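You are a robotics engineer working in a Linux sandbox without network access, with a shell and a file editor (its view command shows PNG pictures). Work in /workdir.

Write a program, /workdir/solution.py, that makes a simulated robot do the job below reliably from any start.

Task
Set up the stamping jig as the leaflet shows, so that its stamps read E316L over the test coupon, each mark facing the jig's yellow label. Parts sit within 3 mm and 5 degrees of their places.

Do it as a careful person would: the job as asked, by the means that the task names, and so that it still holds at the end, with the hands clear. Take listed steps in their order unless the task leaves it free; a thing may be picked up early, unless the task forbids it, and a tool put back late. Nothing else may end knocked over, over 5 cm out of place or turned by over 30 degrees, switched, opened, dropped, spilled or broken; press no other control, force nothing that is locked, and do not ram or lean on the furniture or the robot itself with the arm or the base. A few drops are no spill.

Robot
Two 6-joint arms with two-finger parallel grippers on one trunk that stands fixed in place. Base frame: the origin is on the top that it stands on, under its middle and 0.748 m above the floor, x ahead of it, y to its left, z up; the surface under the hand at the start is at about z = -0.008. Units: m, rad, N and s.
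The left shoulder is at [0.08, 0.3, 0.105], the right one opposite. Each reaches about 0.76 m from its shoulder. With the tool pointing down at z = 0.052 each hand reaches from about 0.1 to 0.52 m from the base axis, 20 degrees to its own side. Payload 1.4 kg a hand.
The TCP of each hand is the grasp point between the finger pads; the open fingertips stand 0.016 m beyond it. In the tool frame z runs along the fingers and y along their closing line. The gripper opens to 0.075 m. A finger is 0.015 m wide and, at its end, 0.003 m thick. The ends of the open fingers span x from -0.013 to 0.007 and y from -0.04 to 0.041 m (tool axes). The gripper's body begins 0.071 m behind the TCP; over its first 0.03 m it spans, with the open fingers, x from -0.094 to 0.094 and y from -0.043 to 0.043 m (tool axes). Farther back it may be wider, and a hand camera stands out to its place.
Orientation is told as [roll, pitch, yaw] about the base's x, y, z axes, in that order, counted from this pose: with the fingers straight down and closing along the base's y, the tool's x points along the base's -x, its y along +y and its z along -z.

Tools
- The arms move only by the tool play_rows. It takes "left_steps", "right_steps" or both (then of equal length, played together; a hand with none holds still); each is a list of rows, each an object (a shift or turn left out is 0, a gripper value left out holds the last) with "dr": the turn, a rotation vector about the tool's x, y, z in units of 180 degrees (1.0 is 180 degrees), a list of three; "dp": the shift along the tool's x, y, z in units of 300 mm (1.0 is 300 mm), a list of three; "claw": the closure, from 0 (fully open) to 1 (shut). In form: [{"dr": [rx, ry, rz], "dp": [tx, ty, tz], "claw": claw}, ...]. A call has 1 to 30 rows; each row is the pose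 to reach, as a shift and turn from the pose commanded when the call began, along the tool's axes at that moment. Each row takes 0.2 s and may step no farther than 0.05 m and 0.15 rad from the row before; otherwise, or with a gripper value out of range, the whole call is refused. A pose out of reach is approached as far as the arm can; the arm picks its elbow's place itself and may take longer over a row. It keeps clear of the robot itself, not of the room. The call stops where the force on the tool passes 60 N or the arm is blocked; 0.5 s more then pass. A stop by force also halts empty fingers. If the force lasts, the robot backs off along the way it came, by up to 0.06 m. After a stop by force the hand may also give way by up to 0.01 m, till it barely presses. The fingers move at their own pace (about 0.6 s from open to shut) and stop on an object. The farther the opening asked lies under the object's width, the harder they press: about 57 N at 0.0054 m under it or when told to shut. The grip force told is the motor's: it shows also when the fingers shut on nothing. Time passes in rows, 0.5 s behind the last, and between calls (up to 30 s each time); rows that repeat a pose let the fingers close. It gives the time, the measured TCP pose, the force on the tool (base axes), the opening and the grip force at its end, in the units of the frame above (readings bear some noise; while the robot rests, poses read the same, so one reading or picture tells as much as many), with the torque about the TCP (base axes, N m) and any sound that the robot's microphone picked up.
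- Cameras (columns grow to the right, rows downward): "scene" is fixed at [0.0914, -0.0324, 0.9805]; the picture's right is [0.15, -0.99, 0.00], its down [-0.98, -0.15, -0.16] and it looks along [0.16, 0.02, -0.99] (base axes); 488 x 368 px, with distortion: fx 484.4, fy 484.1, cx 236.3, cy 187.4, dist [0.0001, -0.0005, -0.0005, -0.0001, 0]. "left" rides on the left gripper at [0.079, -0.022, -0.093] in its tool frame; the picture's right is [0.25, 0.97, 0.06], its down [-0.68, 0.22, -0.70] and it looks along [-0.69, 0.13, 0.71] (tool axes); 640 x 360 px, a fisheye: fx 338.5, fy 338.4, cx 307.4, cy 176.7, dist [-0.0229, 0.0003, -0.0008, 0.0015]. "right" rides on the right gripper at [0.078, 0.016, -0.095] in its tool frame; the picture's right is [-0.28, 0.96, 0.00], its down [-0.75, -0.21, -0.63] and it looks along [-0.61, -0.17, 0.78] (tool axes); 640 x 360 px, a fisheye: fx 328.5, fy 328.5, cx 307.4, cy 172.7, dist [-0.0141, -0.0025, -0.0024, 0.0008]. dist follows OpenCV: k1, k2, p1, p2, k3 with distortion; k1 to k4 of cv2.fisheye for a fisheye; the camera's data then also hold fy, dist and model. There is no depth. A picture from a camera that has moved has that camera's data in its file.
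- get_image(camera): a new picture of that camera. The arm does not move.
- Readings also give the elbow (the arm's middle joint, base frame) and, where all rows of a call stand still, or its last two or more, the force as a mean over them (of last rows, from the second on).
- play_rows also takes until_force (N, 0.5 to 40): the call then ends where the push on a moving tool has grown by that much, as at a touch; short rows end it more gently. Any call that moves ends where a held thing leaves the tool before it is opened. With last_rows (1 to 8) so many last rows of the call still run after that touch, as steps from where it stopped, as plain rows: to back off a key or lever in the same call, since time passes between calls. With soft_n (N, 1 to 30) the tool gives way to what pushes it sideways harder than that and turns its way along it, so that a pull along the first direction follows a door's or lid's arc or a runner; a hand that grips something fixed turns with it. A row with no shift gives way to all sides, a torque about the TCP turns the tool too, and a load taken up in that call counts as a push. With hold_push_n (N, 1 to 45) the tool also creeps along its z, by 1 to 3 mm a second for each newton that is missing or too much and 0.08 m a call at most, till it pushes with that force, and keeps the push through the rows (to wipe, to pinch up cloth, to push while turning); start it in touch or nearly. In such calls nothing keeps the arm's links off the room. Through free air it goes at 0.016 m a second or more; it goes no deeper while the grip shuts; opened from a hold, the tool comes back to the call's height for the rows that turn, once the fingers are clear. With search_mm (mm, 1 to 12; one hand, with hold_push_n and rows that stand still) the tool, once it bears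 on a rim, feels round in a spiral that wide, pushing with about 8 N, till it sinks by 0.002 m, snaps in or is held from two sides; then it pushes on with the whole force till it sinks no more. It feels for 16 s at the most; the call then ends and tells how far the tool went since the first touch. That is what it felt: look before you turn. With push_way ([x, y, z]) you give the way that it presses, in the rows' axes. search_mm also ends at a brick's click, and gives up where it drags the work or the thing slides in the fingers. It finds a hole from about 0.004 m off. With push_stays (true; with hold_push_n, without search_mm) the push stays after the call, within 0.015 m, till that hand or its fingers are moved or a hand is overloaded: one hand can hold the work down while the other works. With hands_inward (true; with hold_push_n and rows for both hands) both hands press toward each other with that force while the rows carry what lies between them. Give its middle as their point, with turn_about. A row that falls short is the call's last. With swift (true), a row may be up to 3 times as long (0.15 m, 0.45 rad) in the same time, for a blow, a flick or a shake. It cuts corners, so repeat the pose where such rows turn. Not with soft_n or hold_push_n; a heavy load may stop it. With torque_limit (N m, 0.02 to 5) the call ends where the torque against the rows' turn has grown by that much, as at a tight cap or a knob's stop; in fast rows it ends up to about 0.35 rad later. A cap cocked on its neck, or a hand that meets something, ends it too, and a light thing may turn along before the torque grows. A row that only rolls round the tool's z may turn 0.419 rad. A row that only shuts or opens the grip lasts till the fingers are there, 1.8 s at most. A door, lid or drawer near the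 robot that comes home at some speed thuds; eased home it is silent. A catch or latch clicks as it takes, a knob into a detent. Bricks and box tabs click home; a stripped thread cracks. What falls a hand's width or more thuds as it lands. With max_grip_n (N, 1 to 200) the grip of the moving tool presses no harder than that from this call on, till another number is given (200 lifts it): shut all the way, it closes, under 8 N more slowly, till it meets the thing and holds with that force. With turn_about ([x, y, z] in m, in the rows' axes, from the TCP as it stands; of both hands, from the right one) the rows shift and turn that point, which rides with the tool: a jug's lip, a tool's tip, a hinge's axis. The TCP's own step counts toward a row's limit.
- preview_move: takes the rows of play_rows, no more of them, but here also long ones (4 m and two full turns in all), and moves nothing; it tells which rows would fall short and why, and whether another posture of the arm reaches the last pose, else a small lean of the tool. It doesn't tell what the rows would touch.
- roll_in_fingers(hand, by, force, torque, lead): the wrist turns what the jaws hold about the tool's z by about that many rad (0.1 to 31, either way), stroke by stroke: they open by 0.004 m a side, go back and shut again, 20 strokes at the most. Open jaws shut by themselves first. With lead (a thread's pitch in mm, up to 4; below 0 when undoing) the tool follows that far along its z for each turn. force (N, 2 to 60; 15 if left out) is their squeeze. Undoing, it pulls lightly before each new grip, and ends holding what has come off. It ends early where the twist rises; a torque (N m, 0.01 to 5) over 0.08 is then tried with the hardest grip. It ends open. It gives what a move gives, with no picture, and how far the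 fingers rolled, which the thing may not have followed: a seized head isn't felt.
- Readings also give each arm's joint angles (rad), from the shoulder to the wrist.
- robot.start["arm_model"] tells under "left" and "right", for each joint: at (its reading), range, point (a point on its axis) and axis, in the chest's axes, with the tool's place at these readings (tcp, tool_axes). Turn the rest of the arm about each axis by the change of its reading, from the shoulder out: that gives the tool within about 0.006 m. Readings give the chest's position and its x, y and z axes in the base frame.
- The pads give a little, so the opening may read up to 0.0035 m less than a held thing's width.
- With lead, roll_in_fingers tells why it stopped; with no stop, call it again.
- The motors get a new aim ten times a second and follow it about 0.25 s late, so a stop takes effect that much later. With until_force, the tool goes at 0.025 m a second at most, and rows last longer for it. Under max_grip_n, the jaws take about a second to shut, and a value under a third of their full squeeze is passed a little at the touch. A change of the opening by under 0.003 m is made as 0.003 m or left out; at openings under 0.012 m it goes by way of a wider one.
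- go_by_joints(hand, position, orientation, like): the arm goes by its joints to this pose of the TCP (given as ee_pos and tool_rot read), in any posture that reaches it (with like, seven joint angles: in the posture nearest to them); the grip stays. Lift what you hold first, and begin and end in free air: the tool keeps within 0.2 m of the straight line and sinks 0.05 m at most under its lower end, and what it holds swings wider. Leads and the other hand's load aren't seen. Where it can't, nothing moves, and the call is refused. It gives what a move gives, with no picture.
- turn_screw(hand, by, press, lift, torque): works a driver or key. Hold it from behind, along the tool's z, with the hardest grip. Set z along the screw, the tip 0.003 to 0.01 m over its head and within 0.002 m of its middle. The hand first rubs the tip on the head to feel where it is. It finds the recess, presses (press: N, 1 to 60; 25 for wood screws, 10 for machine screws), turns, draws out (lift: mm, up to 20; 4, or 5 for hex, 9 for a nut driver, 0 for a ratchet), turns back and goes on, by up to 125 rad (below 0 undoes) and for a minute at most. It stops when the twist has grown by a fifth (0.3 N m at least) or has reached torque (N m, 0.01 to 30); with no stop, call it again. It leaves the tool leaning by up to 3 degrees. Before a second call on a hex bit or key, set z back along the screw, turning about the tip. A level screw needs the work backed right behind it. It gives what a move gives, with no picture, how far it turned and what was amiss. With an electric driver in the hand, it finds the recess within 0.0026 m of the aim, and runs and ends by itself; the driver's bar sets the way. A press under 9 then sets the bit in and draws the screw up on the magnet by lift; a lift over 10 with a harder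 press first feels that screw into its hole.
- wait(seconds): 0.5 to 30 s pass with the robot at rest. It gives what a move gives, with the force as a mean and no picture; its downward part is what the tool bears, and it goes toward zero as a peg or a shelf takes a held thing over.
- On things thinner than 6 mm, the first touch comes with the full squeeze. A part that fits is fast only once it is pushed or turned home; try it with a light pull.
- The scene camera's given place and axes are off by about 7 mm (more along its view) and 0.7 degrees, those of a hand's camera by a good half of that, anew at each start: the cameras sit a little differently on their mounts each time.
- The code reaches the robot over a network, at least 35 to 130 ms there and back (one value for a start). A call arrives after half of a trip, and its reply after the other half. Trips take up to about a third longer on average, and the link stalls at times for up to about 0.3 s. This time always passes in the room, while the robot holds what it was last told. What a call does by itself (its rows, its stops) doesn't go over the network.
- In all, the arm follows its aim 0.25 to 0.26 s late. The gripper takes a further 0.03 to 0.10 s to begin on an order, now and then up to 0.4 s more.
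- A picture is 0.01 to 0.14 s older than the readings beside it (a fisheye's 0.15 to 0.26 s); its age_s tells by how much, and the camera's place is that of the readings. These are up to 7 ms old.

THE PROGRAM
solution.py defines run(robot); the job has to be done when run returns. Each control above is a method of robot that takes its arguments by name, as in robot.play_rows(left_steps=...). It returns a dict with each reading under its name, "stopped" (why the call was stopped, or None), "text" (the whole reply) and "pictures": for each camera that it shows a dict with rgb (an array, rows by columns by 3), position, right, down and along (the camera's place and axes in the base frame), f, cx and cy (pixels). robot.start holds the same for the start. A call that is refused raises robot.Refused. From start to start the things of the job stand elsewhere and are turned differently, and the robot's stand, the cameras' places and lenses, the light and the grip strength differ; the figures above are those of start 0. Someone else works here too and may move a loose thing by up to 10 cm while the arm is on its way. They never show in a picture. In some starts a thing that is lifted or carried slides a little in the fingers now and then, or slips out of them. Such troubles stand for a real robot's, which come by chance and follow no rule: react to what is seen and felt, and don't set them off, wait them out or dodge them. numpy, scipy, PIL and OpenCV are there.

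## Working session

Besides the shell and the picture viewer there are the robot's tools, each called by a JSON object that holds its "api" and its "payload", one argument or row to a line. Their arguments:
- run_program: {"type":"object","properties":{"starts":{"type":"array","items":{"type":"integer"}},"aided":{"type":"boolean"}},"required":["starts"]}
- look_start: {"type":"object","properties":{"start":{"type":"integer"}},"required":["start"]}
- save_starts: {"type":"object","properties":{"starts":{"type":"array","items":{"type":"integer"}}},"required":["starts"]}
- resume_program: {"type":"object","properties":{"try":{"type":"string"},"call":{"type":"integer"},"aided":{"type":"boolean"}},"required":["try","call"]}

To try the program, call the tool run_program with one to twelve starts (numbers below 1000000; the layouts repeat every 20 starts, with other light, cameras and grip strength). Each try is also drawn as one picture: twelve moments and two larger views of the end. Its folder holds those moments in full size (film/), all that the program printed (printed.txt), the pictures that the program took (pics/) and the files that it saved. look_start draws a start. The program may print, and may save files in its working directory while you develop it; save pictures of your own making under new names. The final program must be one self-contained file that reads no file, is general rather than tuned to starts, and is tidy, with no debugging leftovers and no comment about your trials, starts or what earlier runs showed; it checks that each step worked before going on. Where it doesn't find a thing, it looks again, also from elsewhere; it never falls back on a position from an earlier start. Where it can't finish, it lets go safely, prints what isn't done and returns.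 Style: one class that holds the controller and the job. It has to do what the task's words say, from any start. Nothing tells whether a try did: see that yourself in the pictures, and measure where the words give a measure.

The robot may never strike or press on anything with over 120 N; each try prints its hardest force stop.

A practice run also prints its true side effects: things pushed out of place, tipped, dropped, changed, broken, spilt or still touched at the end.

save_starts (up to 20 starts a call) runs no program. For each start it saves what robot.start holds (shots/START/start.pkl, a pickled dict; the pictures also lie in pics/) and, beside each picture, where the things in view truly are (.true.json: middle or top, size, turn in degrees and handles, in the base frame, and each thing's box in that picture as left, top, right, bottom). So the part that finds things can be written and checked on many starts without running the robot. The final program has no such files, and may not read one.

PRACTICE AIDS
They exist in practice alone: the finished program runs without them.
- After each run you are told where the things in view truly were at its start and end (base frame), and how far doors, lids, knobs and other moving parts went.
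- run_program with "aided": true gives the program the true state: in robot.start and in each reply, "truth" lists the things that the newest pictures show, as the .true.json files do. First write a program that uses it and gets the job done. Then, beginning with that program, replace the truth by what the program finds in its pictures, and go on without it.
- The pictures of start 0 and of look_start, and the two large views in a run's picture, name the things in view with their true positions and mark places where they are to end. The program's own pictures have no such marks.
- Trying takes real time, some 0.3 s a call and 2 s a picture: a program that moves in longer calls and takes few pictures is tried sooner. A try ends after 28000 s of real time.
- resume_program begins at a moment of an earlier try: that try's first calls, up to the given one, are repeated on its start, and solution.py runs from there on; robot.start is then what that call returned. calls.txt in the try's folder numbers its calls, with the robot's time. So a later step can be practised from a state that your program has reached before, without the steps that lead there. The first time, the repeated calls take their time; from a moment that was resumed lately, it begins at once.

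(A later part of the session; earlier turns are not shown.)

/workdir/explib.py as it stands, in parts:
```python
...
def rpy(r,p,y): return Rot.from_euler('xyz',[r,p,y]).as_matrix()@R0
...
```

```bash
cd /workdir; ls runs/003_start0 runs/003_start0/pics; cut -c1-330 runs/003_start0/printed.txt; head -5 runs/003_start0/calls.txt | cut -c1-200
```

```text
runs/003_start0:
calls.txt
film
film.png
log.pkl
pics
printed.txt
solution.py

runs/003_start0/pics:
000_left.json
000_left.png
000_right.json
000_right.png
000_scene.json
000_scene.png
003_left.json
003_left.png
005_left.json
005_left.png
008_left.json
008_left.png
010_left.json
010_left.png
012_left.json
012_left.png
015_left.json
015_left.png
017_left.json
017_left.png
020_left.json
020_left.png
022_left.json
022_left.png
024_left.json
024_left.png
028_right.json
028_right.png
030_right.json
030_right.png
032_right.json
032_right.png
035_right.json
035_right.png
037_right.json
037_right.png
040_right.json
040_right.png
042_right.json
042_right.png
043_scene.json
043_scene.png
['Refused', 'start']
left t 1.6 cmd [0.3  0.28 0.2 ] err mm [ 1.1 -0.7 -0.6] deg [-0.16  0.23 -0.17] F [1.5, -0.1, 1.9] open 0.075 None []
clock: 1.6
left_ee_pos: [0.3011, 0.2793, 0.1994]
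left_tool_rot: [-0.003, -0.296, -0.002]
left_contact_force: [1.5, -0.1, 1.9]
left_wrist_torque: [-0.03, 0.01, -0.02]
left_opening: 0.075
left_grasp_force: 0.0
left_joint angles: [0.086, -0.176, 0.0, 1.677, 1.344, 1.592, 0.08]
left_elbow: [0.0341, 0.3021, 0.3651]
right_ee_pos: [0.3968, -0.2955, 0.1242]
right_tool_rot: [0.009, 0.018, 0.012]
right_contact_force: [-0.6, -0.3, -0.3]
right_wrist_torque: [0.04, 0.0, -0.02]
right_opening: 0.075
right_grasp_force: 0.2
right_joint angles: [0.009, 0.445, 0.0, 1.285, 1.429, 1.562, -0.003]
right_elbow: [0.194, -0.299, 0.343]
left joints allow a turn about the tool's z of: [2.269, -2.094]
chest position: [-0.0001, 0.0002, 0.1051]
chest axes: [[1.0, 0.0, 0.0], [0.0, 1.0, 0.0], [0.0, 0.0, 1.0]]
dict_keys(['stopped', 'text', 'clock', 'left_ee_pos', 'left_tool_rot', 'left_contact_force', 'left_wrist_torque', 'left_opening', 'left_grasp_force', 'left_joint angles', 'left_elbow', 'right_ee_pos', 'right_tool_rot', 'right_contact_force', 'right_wrist_torque', 'right_opening', 'right_grasp_force', 'right_joint angles', 'right
left t 3.5 cmd [0.36 0.09 0.24] err mm [-5.1 20.3 -4.5] deg [-0.27  0.17 -0.5 ] F [-1.4, 1.1, -1.9] open 0.075 None []
taken dict_keys(['stopped', 'text', 'taken', 'truth', 'pictures'])
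left t 4.4 cmd [0.36 0.09 0.3 ] err mm [ -3.2  18.4 -54.8] deg [ 0.28  8.82 -0.16] F [-0.3, 0.1, -0.5] open 0.075 None []
left t 6.2 cmd [0.4  0.03 0.16] err mm [-23.5  18.9 -43.8] deg [-0.26  6.59  0.48] F [0.2, 1.0, 1.2] open 0.075 None []
left t 8.1 cmd [0.247 0.008 0.1  ] err mm [-27.6  17.6 -32.3] deg [ 0.41  7.51 -0.07] F [1.8, -0.5, 0.8] open 0.075 None []
left t 10.1 cmd [0.247 0.008 0.1  ] err mm [-29.4  19.6 -29.7] deg [-0.2   7.2   0.54] F [-0.9, 0.8, -0.2] open 0.075 None []
left t 12.1 cmd [0.247 0.008 0.1  ] err mm [-30.1  15.4 -31.7] deg [-0.51  7.5   0.6 ] F [1.3, -1.3, 0.3] open 0.075 None []
left t 14.1 cmd [0.247 0.008 0.1  ] err mm [-29.6  18.3 -31.3] deg [0.21 7.78 0.74] F [0.1, -1.3, 0.5] open 0.075 None []
left t 19.0 cmd [0.25 0.25 0.13] err mm [-24.5  16.5 -32.3] deg [-0.46  7.28 -0.88] F [0.9, 0.3, -0.4] open 0.075 None []
left t 20.2 cmd [0.223 0.258 0.075] err mm [-31.6  18.5 -27. ] deg [-0.72  7.76 -0.92] F [2.0, -0.5, 0.3] open 0.075 None []
left t 21.6 cmd [0.314 0.25  0.075] err mm [-38.4  17.9 -38.6] deg [-0.57  7.66 -0.41] F [-1.1, 0.2, 0.0] open 0.075 None []
left t 22.8 cmd [0.3  0.3  0.13] err mm [-29.4  15.4 -42.7] deg [-0.41  8.42  0.14] F [-0.5, 0.4, -0.7] open 0.075 None []
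right t 24.6 cmd [ 0.314 -0.157  0.14 ] err mm [ 1.6 -1.6 -1.9] deg [0.17 0.38 0.41] F [2.3, -0.5, 0.1] open 0.075 None []
right t 26.6 cmd [ 0.314 -0.157  0.13 ] err mm [ 0.2 -0.5  3.2] deg [ 0.3  -0.42 -0.88] F [-0.1, -0.1, 0.2] open 0.075 None []
right t 28.6 cmd [ 0.314 -0.157  0.13 ] err mm [ 1.3  0.2 -2.4] deg [-0.29  0.69 -0.67] F [1.9, 0.5, 0.6] open 0.075 None []
right t 30.6 cmd [ 0.314 -0.157  0.13 ] err mm [ 0.2  0.4 -1.7] deg [-0.23  0.54 -0.61] F [1.2, 0.7, 0.8] open 0.075 None []
right t 35.4 cmd [ 0.291 -0.087  0.11 ] err mm [ 0.2  0.1 -0.7] deg [-0.32  0.57  0.69] F [0.7, -0.1, -0.2] open 0.075 None []
right t 36.6 cmd [ 0.277 -0.173  0.11 ] err mm [ 1.   2.7 -0.1] deg [-0.45  0.48 -0.11] F [1.7, 1.0, 0.5] open 0.075 None []
right t 37.8 cmd [ 0.351 -0.141  0.11 ] err mm [-1.4  0.   1.8] deg [-0.05 -0.28 -0.11] F [-2.4, -0.5, -1.0] open 0.075 None []
{'stopped': None, 'text': 'right hand would fall short: row 3, 4, 5, 6, 7 (row 3: joint 4 at its end (1 is at the shoulder); short by 0.027 m and 0.017 rad; no clear posture reaches the last pose from here; it does with the tool turned by [0.367, -0.367, 0.0] rad about the base axes)', 'right hand would fall short': 'row 3, 4, 5
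1 1.6 s play_rows
2 3.5 s play_rows
3 3.6 s get_image
4 4.4 s play_rows
5 4.5 s get_image
```

View /workdir/runs/003_start0/film.png

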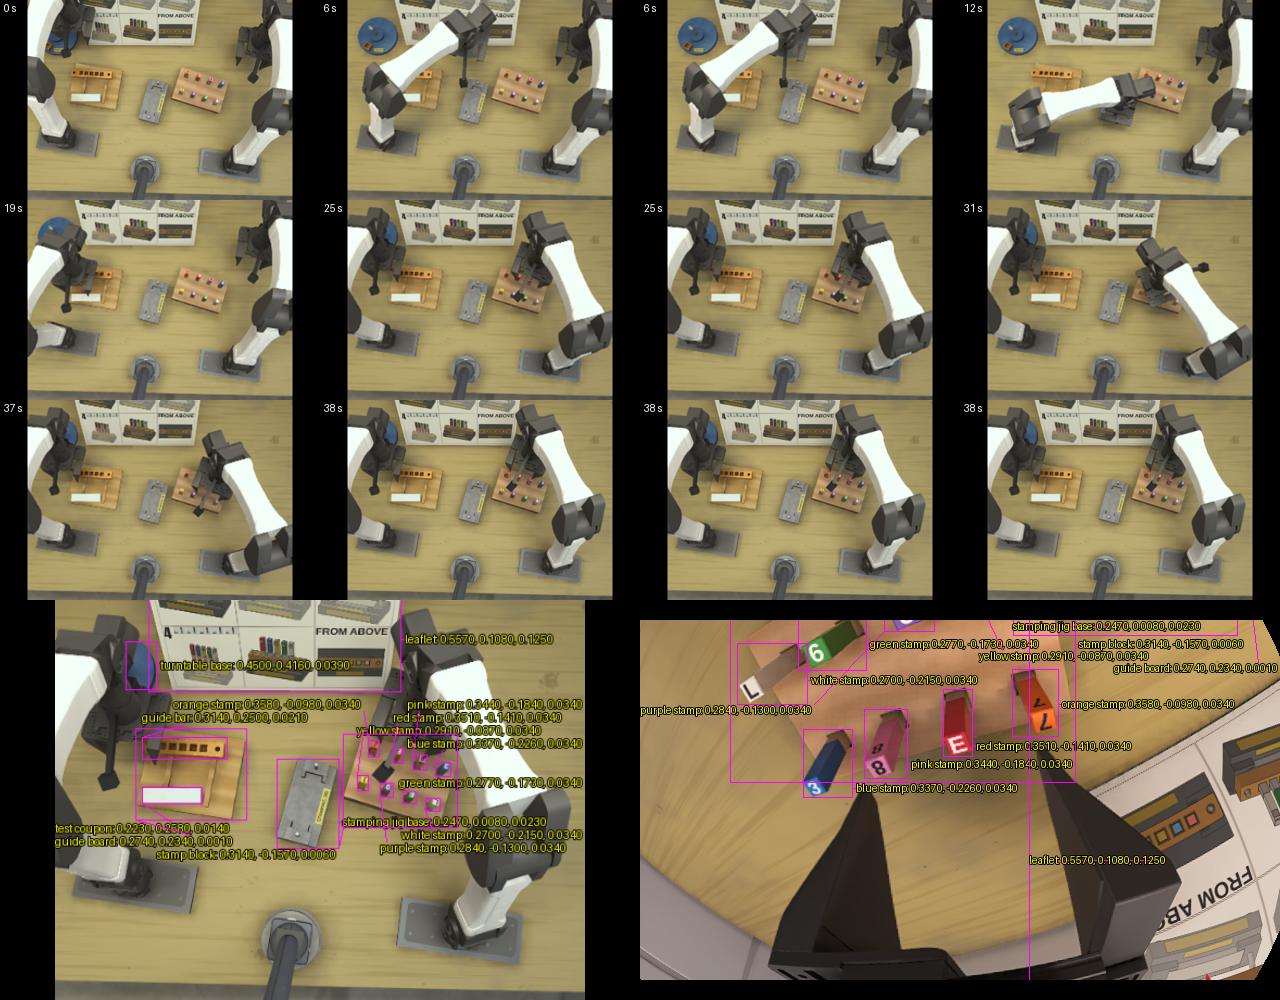

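```bash
cd /workdir; cat > mon.py <<'E'
import sys,cv2,numpy as np
# usage: mon.py out cols scale rot files...
out,cols,sc,rot=sys.argv[1],int(sys.argv[2]),float(sys.argv[3]),int(sys.argv[4])
ims=[]
for f in sys.argv[5:]:
    im=cv2.imread(f)
    if rot: im=np.ascontiguousarray(im[::-1,::-1])
    im=cv2.resize(im,(int(640*sc),int(360*sc)),interpolation=cv2.INTER_CUBIC if sc>=1 else cv2.INTER_AREA)
    cv2.putText(im,f.split('/')[-1][:-4],(3,14),0,0.5,(0,0,255),1)
    ims.append(im)
while len(ims)%cols: ims.append(np.zeros_like(ims[0]))
cv2.imwrite(out,np.vstack([np.hstack(ims[i:i+cols]) for i in range(0,len(ims),cols)]))
E
P=runs/003_start0/pics; python3 mon.py tmp/a.png 1 2 1 $P/003_left.png $P/008_left.png; python3 mon.py tmp/b.png 2 1.2 1 $P/01[0257]_left.png $P/02[024]_left.png;  python3 mon.py tmp/c.png 2 1.2 1 $P/0{28,30,32,35,37,40}_right.png
```

```text
(no output)
```

View /workdir/tmp/a.png

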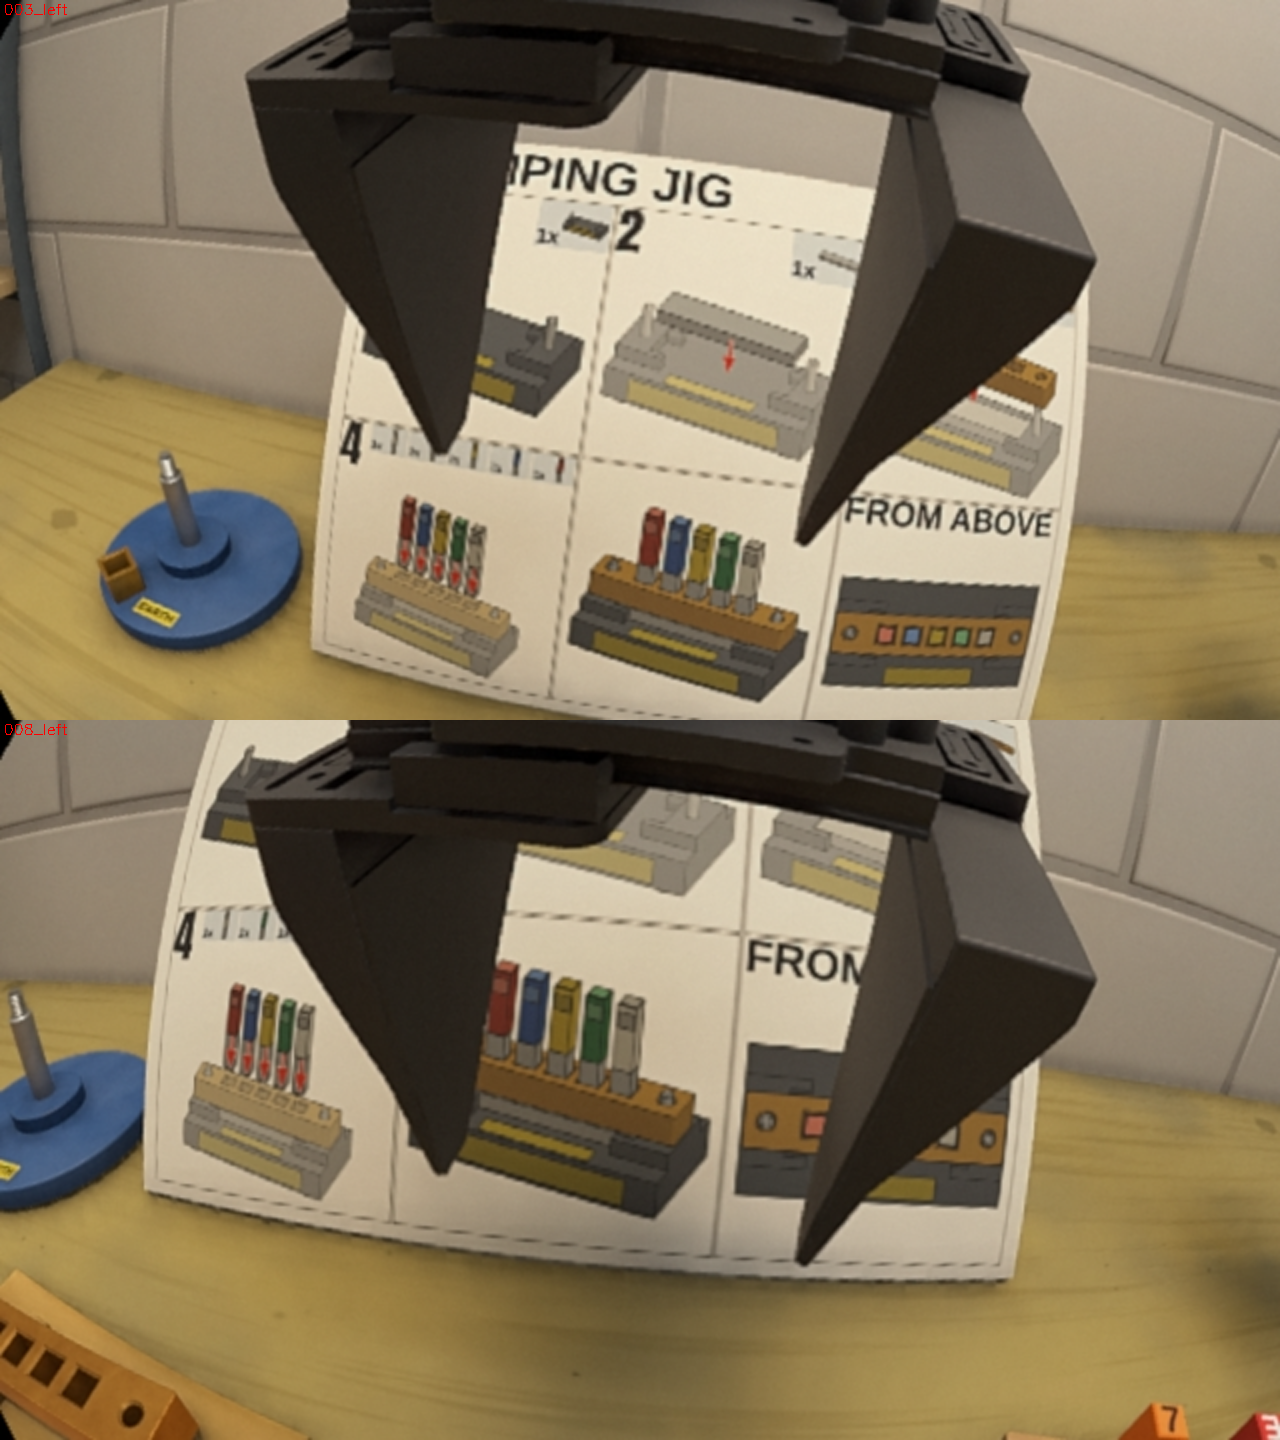

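View /workdir/tmp/b.png

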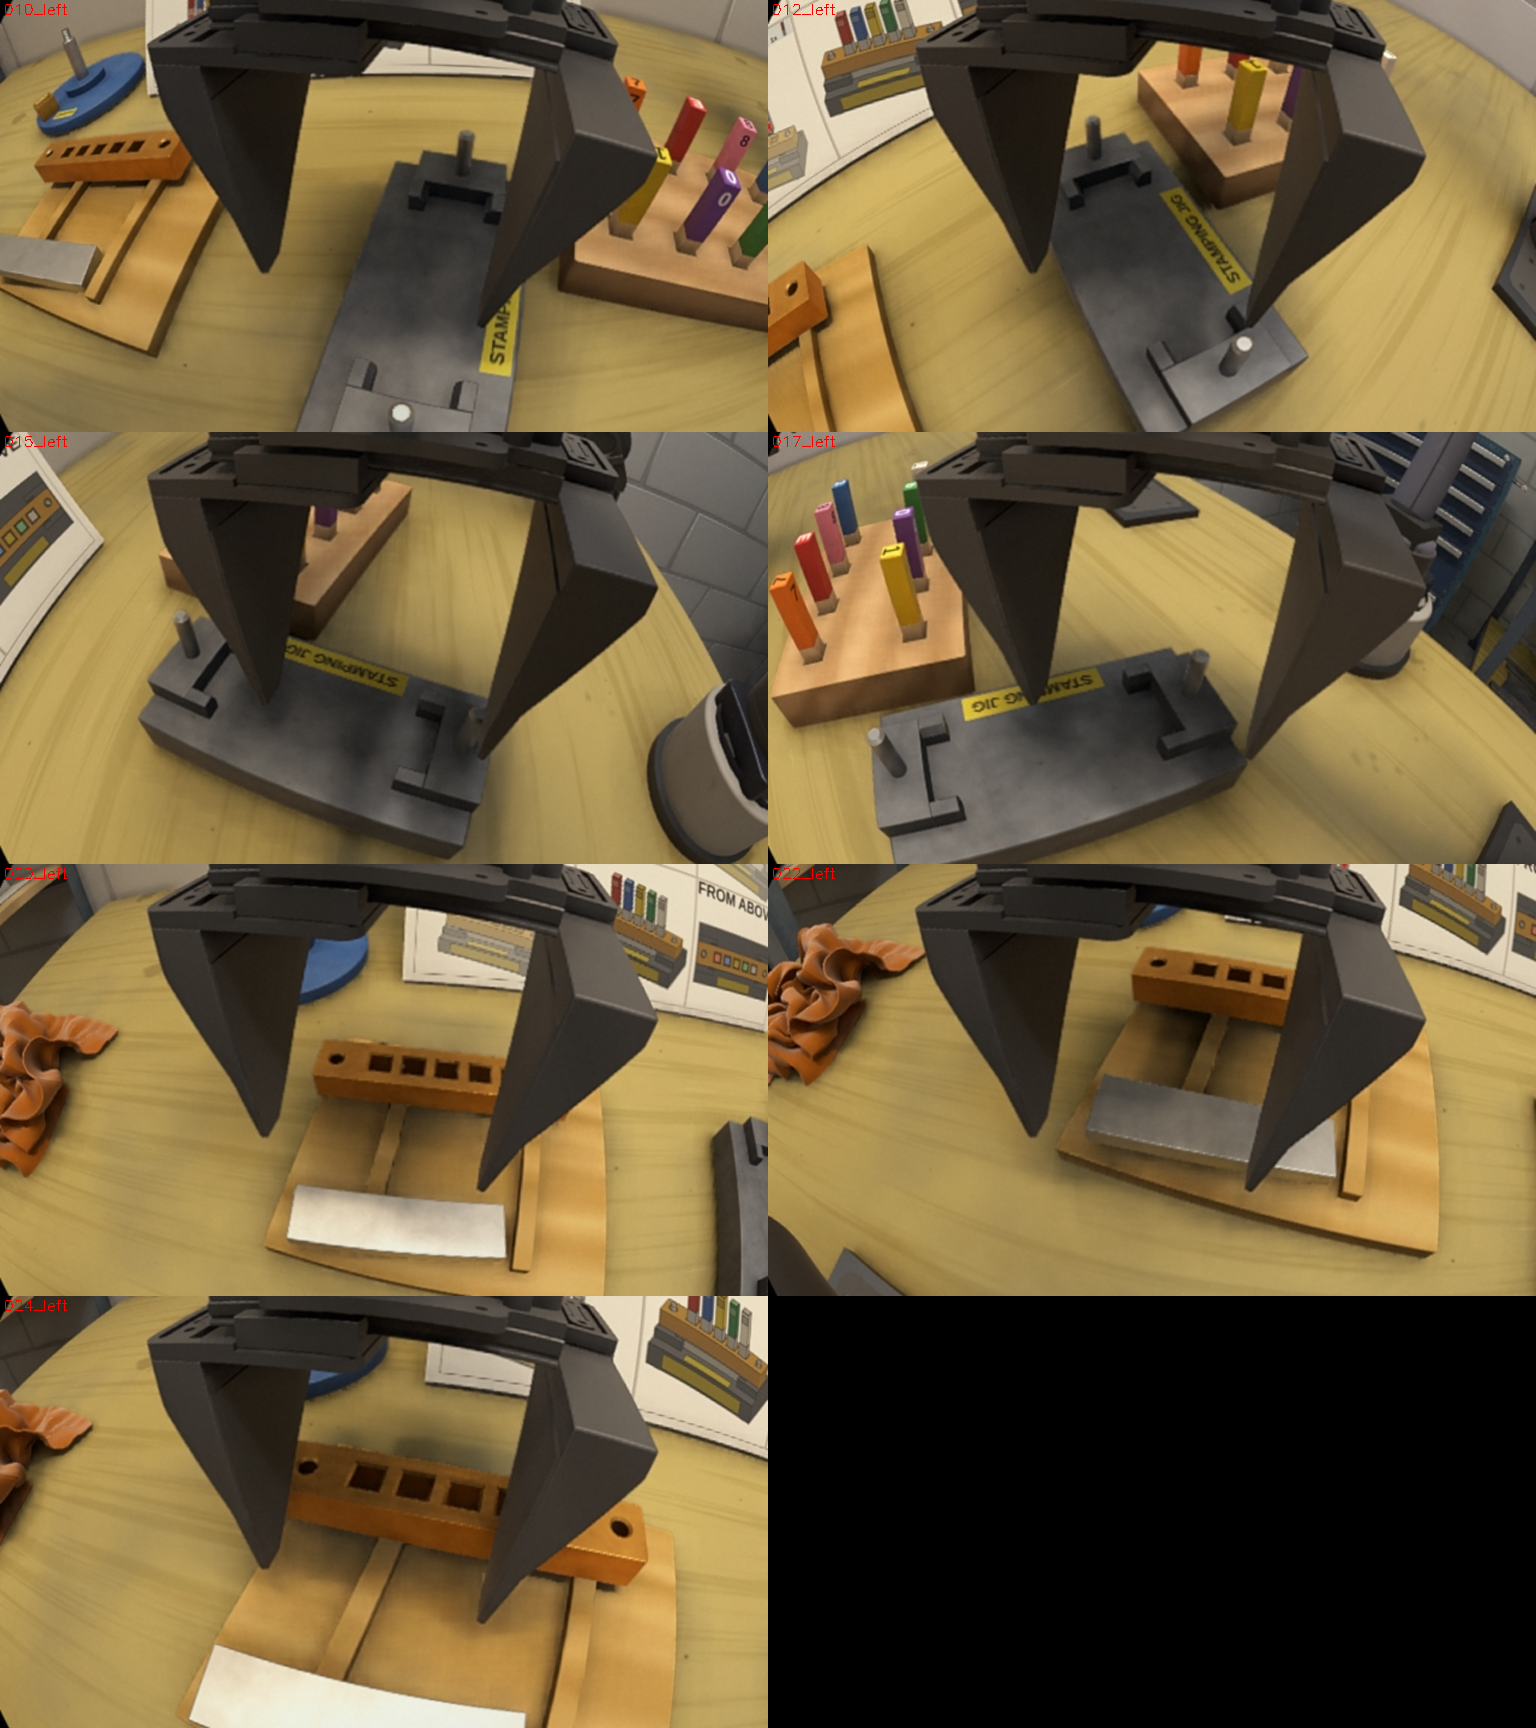

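View /workdir/tmp/c.png

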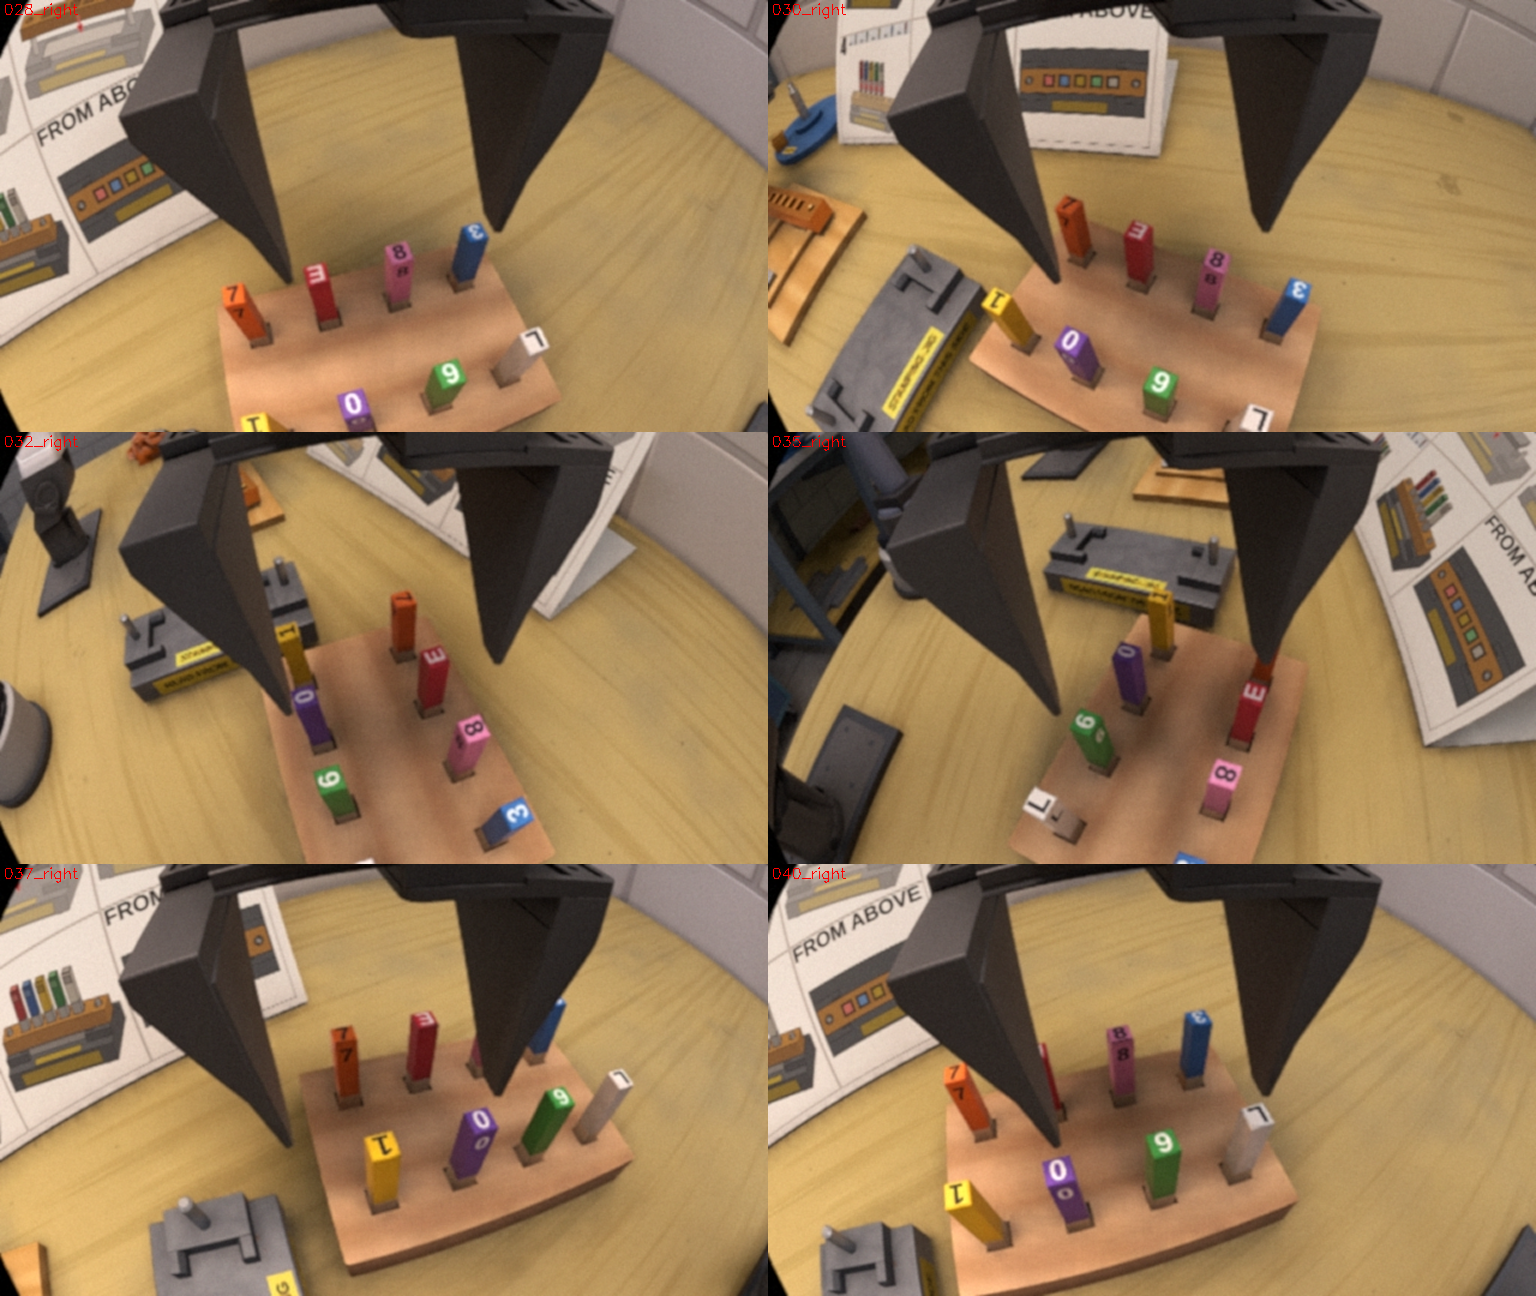

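{"api": "save_starts", "payload": {
  "starts": [20,21,22,23,24,25,26,27,28,29,30,31,32,33,34,35,36,37,38,39]
}}

```text
shots/20: start.pkl, pics/000_scene.true.json, pics/000_right.true.json, pics/000_left.true.json
shots/21: start.pkl, pics/000_scene.true.json, pics/000_right.true.json, pics/000_left.true.json
shots/22: start.pkl, pics/000_scene.true.json, pics/000_right.true.json, pics/000_left.true.json
shots/23: start.pkl, pics/000_scene.true.json, pics/000_right.true.json, pics/000_left.true.json
shots/24: start.pkl, pics/000_scene.true.json, pics/000_right.true.json, pics/000_left.true.json
shots/25: start.pkl, pics/000_scene.true.json, pics/000_right.true.json, pics/000_left.true.json
shots/26: start.pkl, pics/000_scene.true.json, pics/000_right.true.json, pics/000_left.true.json
shots/27: start.pkl, pics/000_scene.true.json, pics/000_right.true.json, pics/000_left.true.json
shots/28: start.pkl, pics/000_scene.true.json, pics/000_right.true.json, pics/000_left.true.json
shots/29: start.pkl, pics/000_scene.true.json, pics/000_right.true.json, pics/000_left.true.json
shots/30: start.pkl, pics/000_scene.true.json, pics/000_right.true.json, pics/000_left.true.json
shots/31: start.pkl, pics/000_scene.true.json, pics/000_right.true.json, pics/000_left.true.json
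shots/32: start.pkl, pics/000_scene.true.json, pics/000_right.true.json, pics/000_left.true.json
shots/33: start.pkl, pics/000_scene.true.json, pics/000_right.true.json, pics/000_left.true.json
shots/34: start.pkl, pics/000_scene.true.json, pics/000_right.true.json, pics/000_left.true.json
shots/35: start.pkl, pics/000_scene.true.json, pics/000_right.true.json, pics/000_left.true.json
shots/36: start.pkl, pics/000_scene.true.json, pics/000_right.true.json, pics/000_left.true.json
shots/37: start.pkl, pics/000_scene.true.json, pics/000_right.true.json, pics/000_left.true.json
shots/38: start.pkl, pics/000_scene.true.json, pics/000_right.true.json, pics/000_left.true.json
shots/39: start.pkl, pics/000_scene.true.json, pics/000_right.true.json, pics/000_left.true.json
```

```bash
cd /workdir; cat > tr.py <<'E'
import json,pickle
def truth(s):
    t={}
    for c in ['left','right','scene']:
        for th in json.load(open(f'/workdir/shots/{s}/pics/000_{c}.true.json'))['things']: t[th['name']]=th
    return t
def start(s): return pickle.load(open(f'/workdir/shots/{s}/start.pkl','rb'))
E
python3 -c "
from tr import *
for s in [0,20,1,21,3,23,6,26,18,38]:
    t=truth(s)
    print(s,*[(n[:9],t[n]['centre'],t[n]['size'][0],t[n]['yaw'],t[n]['tilt']) for n in ['stamping jig base','test coupon','guide bar','stamp block','leaflet']])
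    print('   ',' '.join(f\"{n[:3]}({th['centre'][0]:.3f},{th['centre'][1]:.3f},{th['yaw']:.0f})\" for n,th in sorted(t.items()) if n.endswith('stamp')))
import numpy as np
from explib import *
for s in range(0,40,3):
    d=start(s)
    for h in ['left','right']:
        p=d['pictures'][h]; R=rpy(*d[h+'_tool_rot'])
        print(s,h,d[h+'_ee_pos'],(R.T@(p['position']-d[h+'_ee_pos'])).round(3),(R.T@p['along']).round(2),(R.T@p['right']).round(2),p['f'],p['cx'],p['cy'],p['model'],p['rgb'].shape)
"
```

```text
0 ('stamping ', [0.247, 0.008, 0.023], 0.154, -7.0, 0) ('test coup', [0.223, 0.258, 0.014], 0.106, 99.0, 7) ('guide bar', [0.314, 0.25, 0.021], 0.152, -85.0, 0) ('stamp blo', [0.314, -0.157, 0.006], 0.183, -99.0, 0) ('leaflet', [0.557, 0.108, 0.125], 0.42, -82.0, 0)
    blu(0.337,-0.226,81) gre(0.277,-0.173,81) ora(0.358,-0.098,-99) pin(0.344,-0.184,-99) pur(0.284,-0.130,-99) red(0.351,-0.141,81) whi(0.270,-0.215,81) yel(0.291,-0.087,81)
20 ('stamping ', [0.247, 0.008, 0.023], 0.154, -7.0, 0) ('test coup', [0.223, 0.258, 0.014], 0.106, 99.0, 7) ('guide bar', [0.314, 0.25, 0.021], 0.152, -85.0, 0) ('stamp blo', [0.314, -0.157, 0.006], 0.183, -99.0, 0) ('leaflet', [0.557, 0.108, 0.125], 0.42, -82.0, 0)
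    blu(0.337,-0.226,81) gre(0.277,-0.173,81) ora(0.358,-0.098,-99) pin(0.344,-0.184,-99) pur(0.284,-0.130,-99) red(0.351,-0.141,81) whi(0.270,-0.215,81) yel(0.291,-0.087,81)
1 ('stamping ', [0.21, 0.011, 0.033], 0.165, -20.0, 0) ('test coup', [0.226, 0.181, 0.024], 0.113, 87.0, 0) ('guide bar', [0.28, 0.193, 0.029], 0.163, -82.0, 0) ('stamp blo', [0.255, -0.218, 0.015], 0.196, -98.0, 0) ('leaflet', [0.503, -0.139, 0.132], 0.42, -82.0, 0)
    blu(0.209,-0.282,82) gre(0.216,-0.236,82) ora(0.300,-0.155,-98) pin(0.287,-0.246,-98) pur(0.222,-0.190,-98) red(0.229,-0.144,-11) whi(0.280,-0.292,-98) yel(0.294,-0.201,82)
21 ('stamping ', [0.21, 0.011, 0.033], 0.165, -20.0, 0) ('test coup', [0.226, 0.181, 0.024], 0.113, 87.0, 0) ('guide bar', [0.28, 0.193, 0.029], 0.163, -82.0, 0) ('stamp blo', [0.255, -0.218, 0.015], 0.196, -98.0, 0) ('leaflet', [0.503, -0.139, 0.132], 0.42, -82.0, 0)
    blu(0.209,-0.282,82) gre(0.216,-0.236,82) ora(0.300,-0.155,-98) pin(0.287,-0.246,-98) pur(0.222,-0.190,-98) red(0.229,-0.144,-11) whi(0.280,-0.292,-98) yel(0.294,-0.201,82)
3 ('stamping ', [0.336, 0.101, 0.031], 0.166, -104.0, 0) ('test coup', [0.255, 0.346, 0.024], 0.114, 83.0, 0) ('guide bar', [0.317, 0.332, 0.029], 0.164, -81.0, 0) ('stamp blo', [0.257, -0.102, 0.013], 0.197, -98.0, 0) ('leaflet', [0.577, 0.091, 0.13], 0.42, -92.0, 0)
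    blu(0.211,-0.167,172) gre(0.231,-0.028,82) ora(0.303,-0.038,-98) pin(0.290,-0.131,-98) pur(0.224,-0.074,-98) red(0.283,-0.177,83) whi(0.218,-0.121,-5) yel(0.296,-0.084,82)
23 ('stamping ', [0.336, 0.101, 0.031], 0.166, -104.0, 0) ('test coup', [0.255, 0.346, 0.024], 0.114, 83.0, 0) ('guide bar', [0.317, 0.332, 0.029], 0.164, -81.0, 0) ('stamp blo', [0.257, -0.102, 0.013], 0.197, -98.0, 0) ('leaflet', [0.577, 0.091, 0.13], 0.42, -92.0, 0)
    blu(0.211,-0.167,172) gre(0.231,-0.028,82) ora(0.303,-0.038,-98) pin(0.290,-0.131,-98) pur(0.224,-0.074,-98) red(0.283,-0.177,83) whi(0.218,-0.121,-5) yel(0.296,-0.084,82)
6 ('stamping ', [0.279, 0.168, 0.028], 0.149, -131.0, 0) ('test coup', [0.416, 0.361, 0.023], 0.103, -134.0, 0) ('guide bar', [0.452, 0.319, 0.028], 0.147, 42.0, 0) ('stamp blo', [0.219, -0.051, 0.012], 0.177, -130.0, 0) ('leaflet', [0.558, -0.003, 0.13], 0.42, -126.0, 0)
    blu(0.153,-0.078,-44) gre(0.235,0.018,-125) ora(0.285,-0.024,-130) pin(0.230,-0.088,-130) pur(0.208,-0.014,-130) red(0.203,-0.121,50) whi(0.180,-0.046,50) yel(0.257,-0.056,50)
26 ('stamping ', [0.279, 0.168, 0.028], 0.149, -131.0, 0) ('test coup', [0.416, 0.361, 0.023], 0.103, -134.0, 0) ('guide bar', [0.452, 0.319, 0.028], 0.147, 42.0, 0) ('stamp blo', [0.219, -0.051, 0.012], 0.177, -130.0, 0) ('leaflet', [0.558, -0.003, 0.13], 0.42, -126.0, 0)
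    blu(0.153,-0.078,-44) gre(0.235,0.018,-125) ora(0.285,-0.024,-130) pin(0.230,-0.088,-130) pur(0.208,-0.014,-130) red(0.203,-0.121,50) whi(0.180,-0.046,50) yel(0.257,-0.056,50)
18 ('stamping ', [0.304, 0.059, 0.029], 0.157, -43.0, 0) ('test coup', [0.269, 0.279, 0.021], 0.108, -139.0, 7) ('guide bar', [0.364, 0.249, 0.029], 0.155, 100.0, 0) ('stamp blo', [0.289, -0.144, 0.012], 0.186, -86.0, 0) ('leaflet', [0.55, 0.003, 0.13], 0.42, -105.0, 0)
    blu(0.260,-0.212,94) gre(0.322,-0.119,94) ora(0.319,-0.075,-86) pin(0.325,-0.163,-86) pur(0.253,-0.124,-86) red(0.250,-0.080,94) whi(0.256,-0.168,94) yel(0.328,-0.207,94)
38 ('stamping ', [0.304, 0.059, 0.029], 0.157, -43.0, 0) ('test coup', [0.269, 0.279, 0.021], 0.108, -139.0, 7) ('guide bar', [0.364, 0.249, 0.029], 0.155, 100.0, 0) ('stamp blo', [0.289, -0.144, 0.012], 0.186, -86.0, 0) ('leaflet', [0.55, 0.003, 0.13], 0.42, -105.0, 0)
    blu(0.260,-0.212,94) gre(0.322,-0.119,94) ora(0.319,-0.075,-86) pin(0.325,-0.163,-86) pur(0.253,-0.124,-86) red(0.250,-0.080,94) whi(0.256,-0.168,94) yel(0.328,-0.207,94)
0 left [0.3961, 0.2955, 0.1271] [ 0.078 -0.022 -0.094] [-0.69  0.13  0.71] [0.25 0.97 0.06] 338.5 307.4 176.7 fisheye (360, 640, 3)
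0 right [0.3967, -0.2958, 0.1242] [ 0.079  0.016 -0.096] [-0.61 -0.17  0.78] [-0.27  0.96  0.  ] 328.5 307.4 172.7 fisheye (360, 640, 3)
3 left [0.3962, 0.2951, 0.1209] [ 0.078 -0.01  -0.097] [-0.64  0.19  0.74] [0.3  0.95 0.02] 330.6 321.0 173.3 fisheye (360, 640, 3)
3 right [0.3972, -0.2953, 0.1239] [ 0.082  0.021 -0.099] [-0.66 -0.13  0.74] [-0.15  0.99  0.04] 338.7 320.7 177.3 fisheye (360, 640, 3)
6 left [0.3959, 0.2952, 0.1295] [ 0.081 -0.021 -0.093] [-0.63  0.2   0.75] [ 0.29  0.96 -0.01] 339.4 331.6 183.4 fisheye (360, 640, 3)
6 right [0.3919, -0.2956, 0.1259] [ 0.08   0.011 -0.097] [-0.7  -0.16  0.7 ] [-0.14  0.99  0.07] 361.1 323.1 180.7 fisheye (360, 640, 3)
9 left [0.3968, 0.2953, 0.1273] [ 0.083 -0.018 -0.094] [-0.6   0.18  0.78] [ 0.27  0.96 -0.02] 351.1 309.4 182.2 fisheye (360, 640, 3)
9 right [0.3961, -0.2956, 0.1238] [ 0.084  0.017 -0.095] [-0.68 -0.15  0.72] [-0.25  0.97 -0.03] 351.6 301.0 169.2 fisheye (360, 640, 3)
12 left [0.3979, 0.2952, 0.1206] [ 0.076 -0.02  -0.096] [-0.68  0.16  0.72] [0.23 0.97 0.  ] 351.4 317.7 180.7 fisheye (360, 640, 3)
12 right [0.3969, -0.2951, 0.1239] [ 0.08   0.014 -0.098] [-0.68 -0.19  0.71] [-0.26  0.96  0.01] 339.3 328.6 174.0 fisheye (360, 640, 3)
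15 left [0.396, 0.2954, 0.1212] [ 0.075 -0.018 -0.093] [-0.6   0.16  0.78] [ 0.17  0.98 -0.07] 343.5 309.9 170.4 fisheye (360, 640, 3)
15 right [0.3971, -0.2955, 0.1237] [ 0.081  0.02  -0.093] [-0.67 -0.19  0.72] [-0.19  0.98  0.08] 346.3 323.1 181.2 fisheye (360, 640, 3)
18 left [0.3978, 0.2955, 0.1084] [ 0.085 -0.01  -0.094] [-0.66  0.12  0.75] [0.21 0.98 0.03] 350.7 322.4 185.2 fisheye (360, 640, 3)
18 right [0.3972, -0.2957, 0.1241] [ 0.087  0.018 -0.098] [-0.63 -0.19  0.75] [-0.24  0.97  0.05] 319.0 319.0 189.3 fisheye (360, 640, 3)
21 left [0.3962, 0.2956, 0.1205] [ 0.084 -0.011 -0.097] [-0.64  0.11  0.76] [0.25 0.97 0.07] 337.6 321.5 182.1 fisheye (360, 640, 3)
21 right [0.397, -0.2958, 0.1237] [ 0.081  0.02  -0.093] [-0.58 -0.17  0.8 ] [-0.16  0.98  0.1 ] 341.0 330.6 174.3 fisheye (360, 640, 3)
24 left [0.3985, 0.296, 0.1281] [ 0.079 -0.017 -0.093] [-0.7   0.16  0.7 ] [0.27 0.96 0.06] 322.5 300.8 179.5 fisheye (360, 640, 3)
24 right [0.3973, -0.2952, 0.1238] [ 0.082  0.01  -0.096] [-0.68 -0.11  0.72] [-0.15  0.99  0.01] 334.2 320.9 177.4 fisheye (360, 640, 3)
27 left [0.3974, 0.2949, 0.119] [ 0.077 -0.016 -0.094] [-0.61  0.09  0.79] [ 0.11  0.99 -0.03] 328.7 304.2 179.0 fisheye (360, 640, 3)
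27 right [0.3046, -0.296, 0.1268] [ 0.082  0.011 -0.097] [-0.65 -0.07  0.76] [-0.13  0.99 -0.02] 322.7 331.6 182.7 fisheye (360, 640, 3)
30 left [0.3977, 0.2953, 0.1116] [ 0.078 -0.016 -0.095] [-0.58  0.17  0.79] [ 0.22  0.97 -0.05] 355.2 315.1 187.0 fisheye (360, 640, 3)
30 right [0.3959, -0.2957, 0.1245] [ 0.081  0.021 -0.096] [-0.62 -0.11  0.78] [-0.12  0.99  0.04] 323.0 319.0 174.3 fisheye (360, 640, 3)
33 left [0.3969, 0.2952, 0.1228] [ 0.083 -0.012 -0.093] [-0.62  0.11  0.78] [ 0.17  0.99 -0.01] 344.5 319.5 176.3 fisheye (360, 640, 3)
33 right [0.396, -0.2951, 0.1239] [ 0.084  0.019 -0.094] [-0.6  -0.11  0.79] [-0.23  0.97 -0.04] 332.1 332.5 178.6 fisheye (360, 640, 3)
36 left [0.3884, 0.2209, 0.1198] [ 0.082 -0.013 -0.098] [-0.62  0.17  0.77] [ 0.21  0.98 -0.04] 357.3 316.3 175.8 fisheye (360, 640, 3)
36 right [0.3967, -0.295, 0.1238] [ 0.079  0.018 -0.096] [-0.66 -0.19  0.73] [-0.2   0.98  0.08] 344.5 302.5 189.3 fisheye (360, 640, 3)
39 left [0.3961, 0.2957, 0.1234] [ 0.077 -0.019 -0.093] [-0.67  0.21  0.72] [ 0.21  0.97 -0.08] 330.9 324.5 183.1 fisheye (360, 640, 3)
39 right [0.302, -0.2959, 0.1276] [ 0.082  0.017 -0.093] [-0.58 -0.19  0.8 ] [-0.22  0.97  0.07] 337.1 307.6 185.0 fisheye (360, 640, 3)
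```

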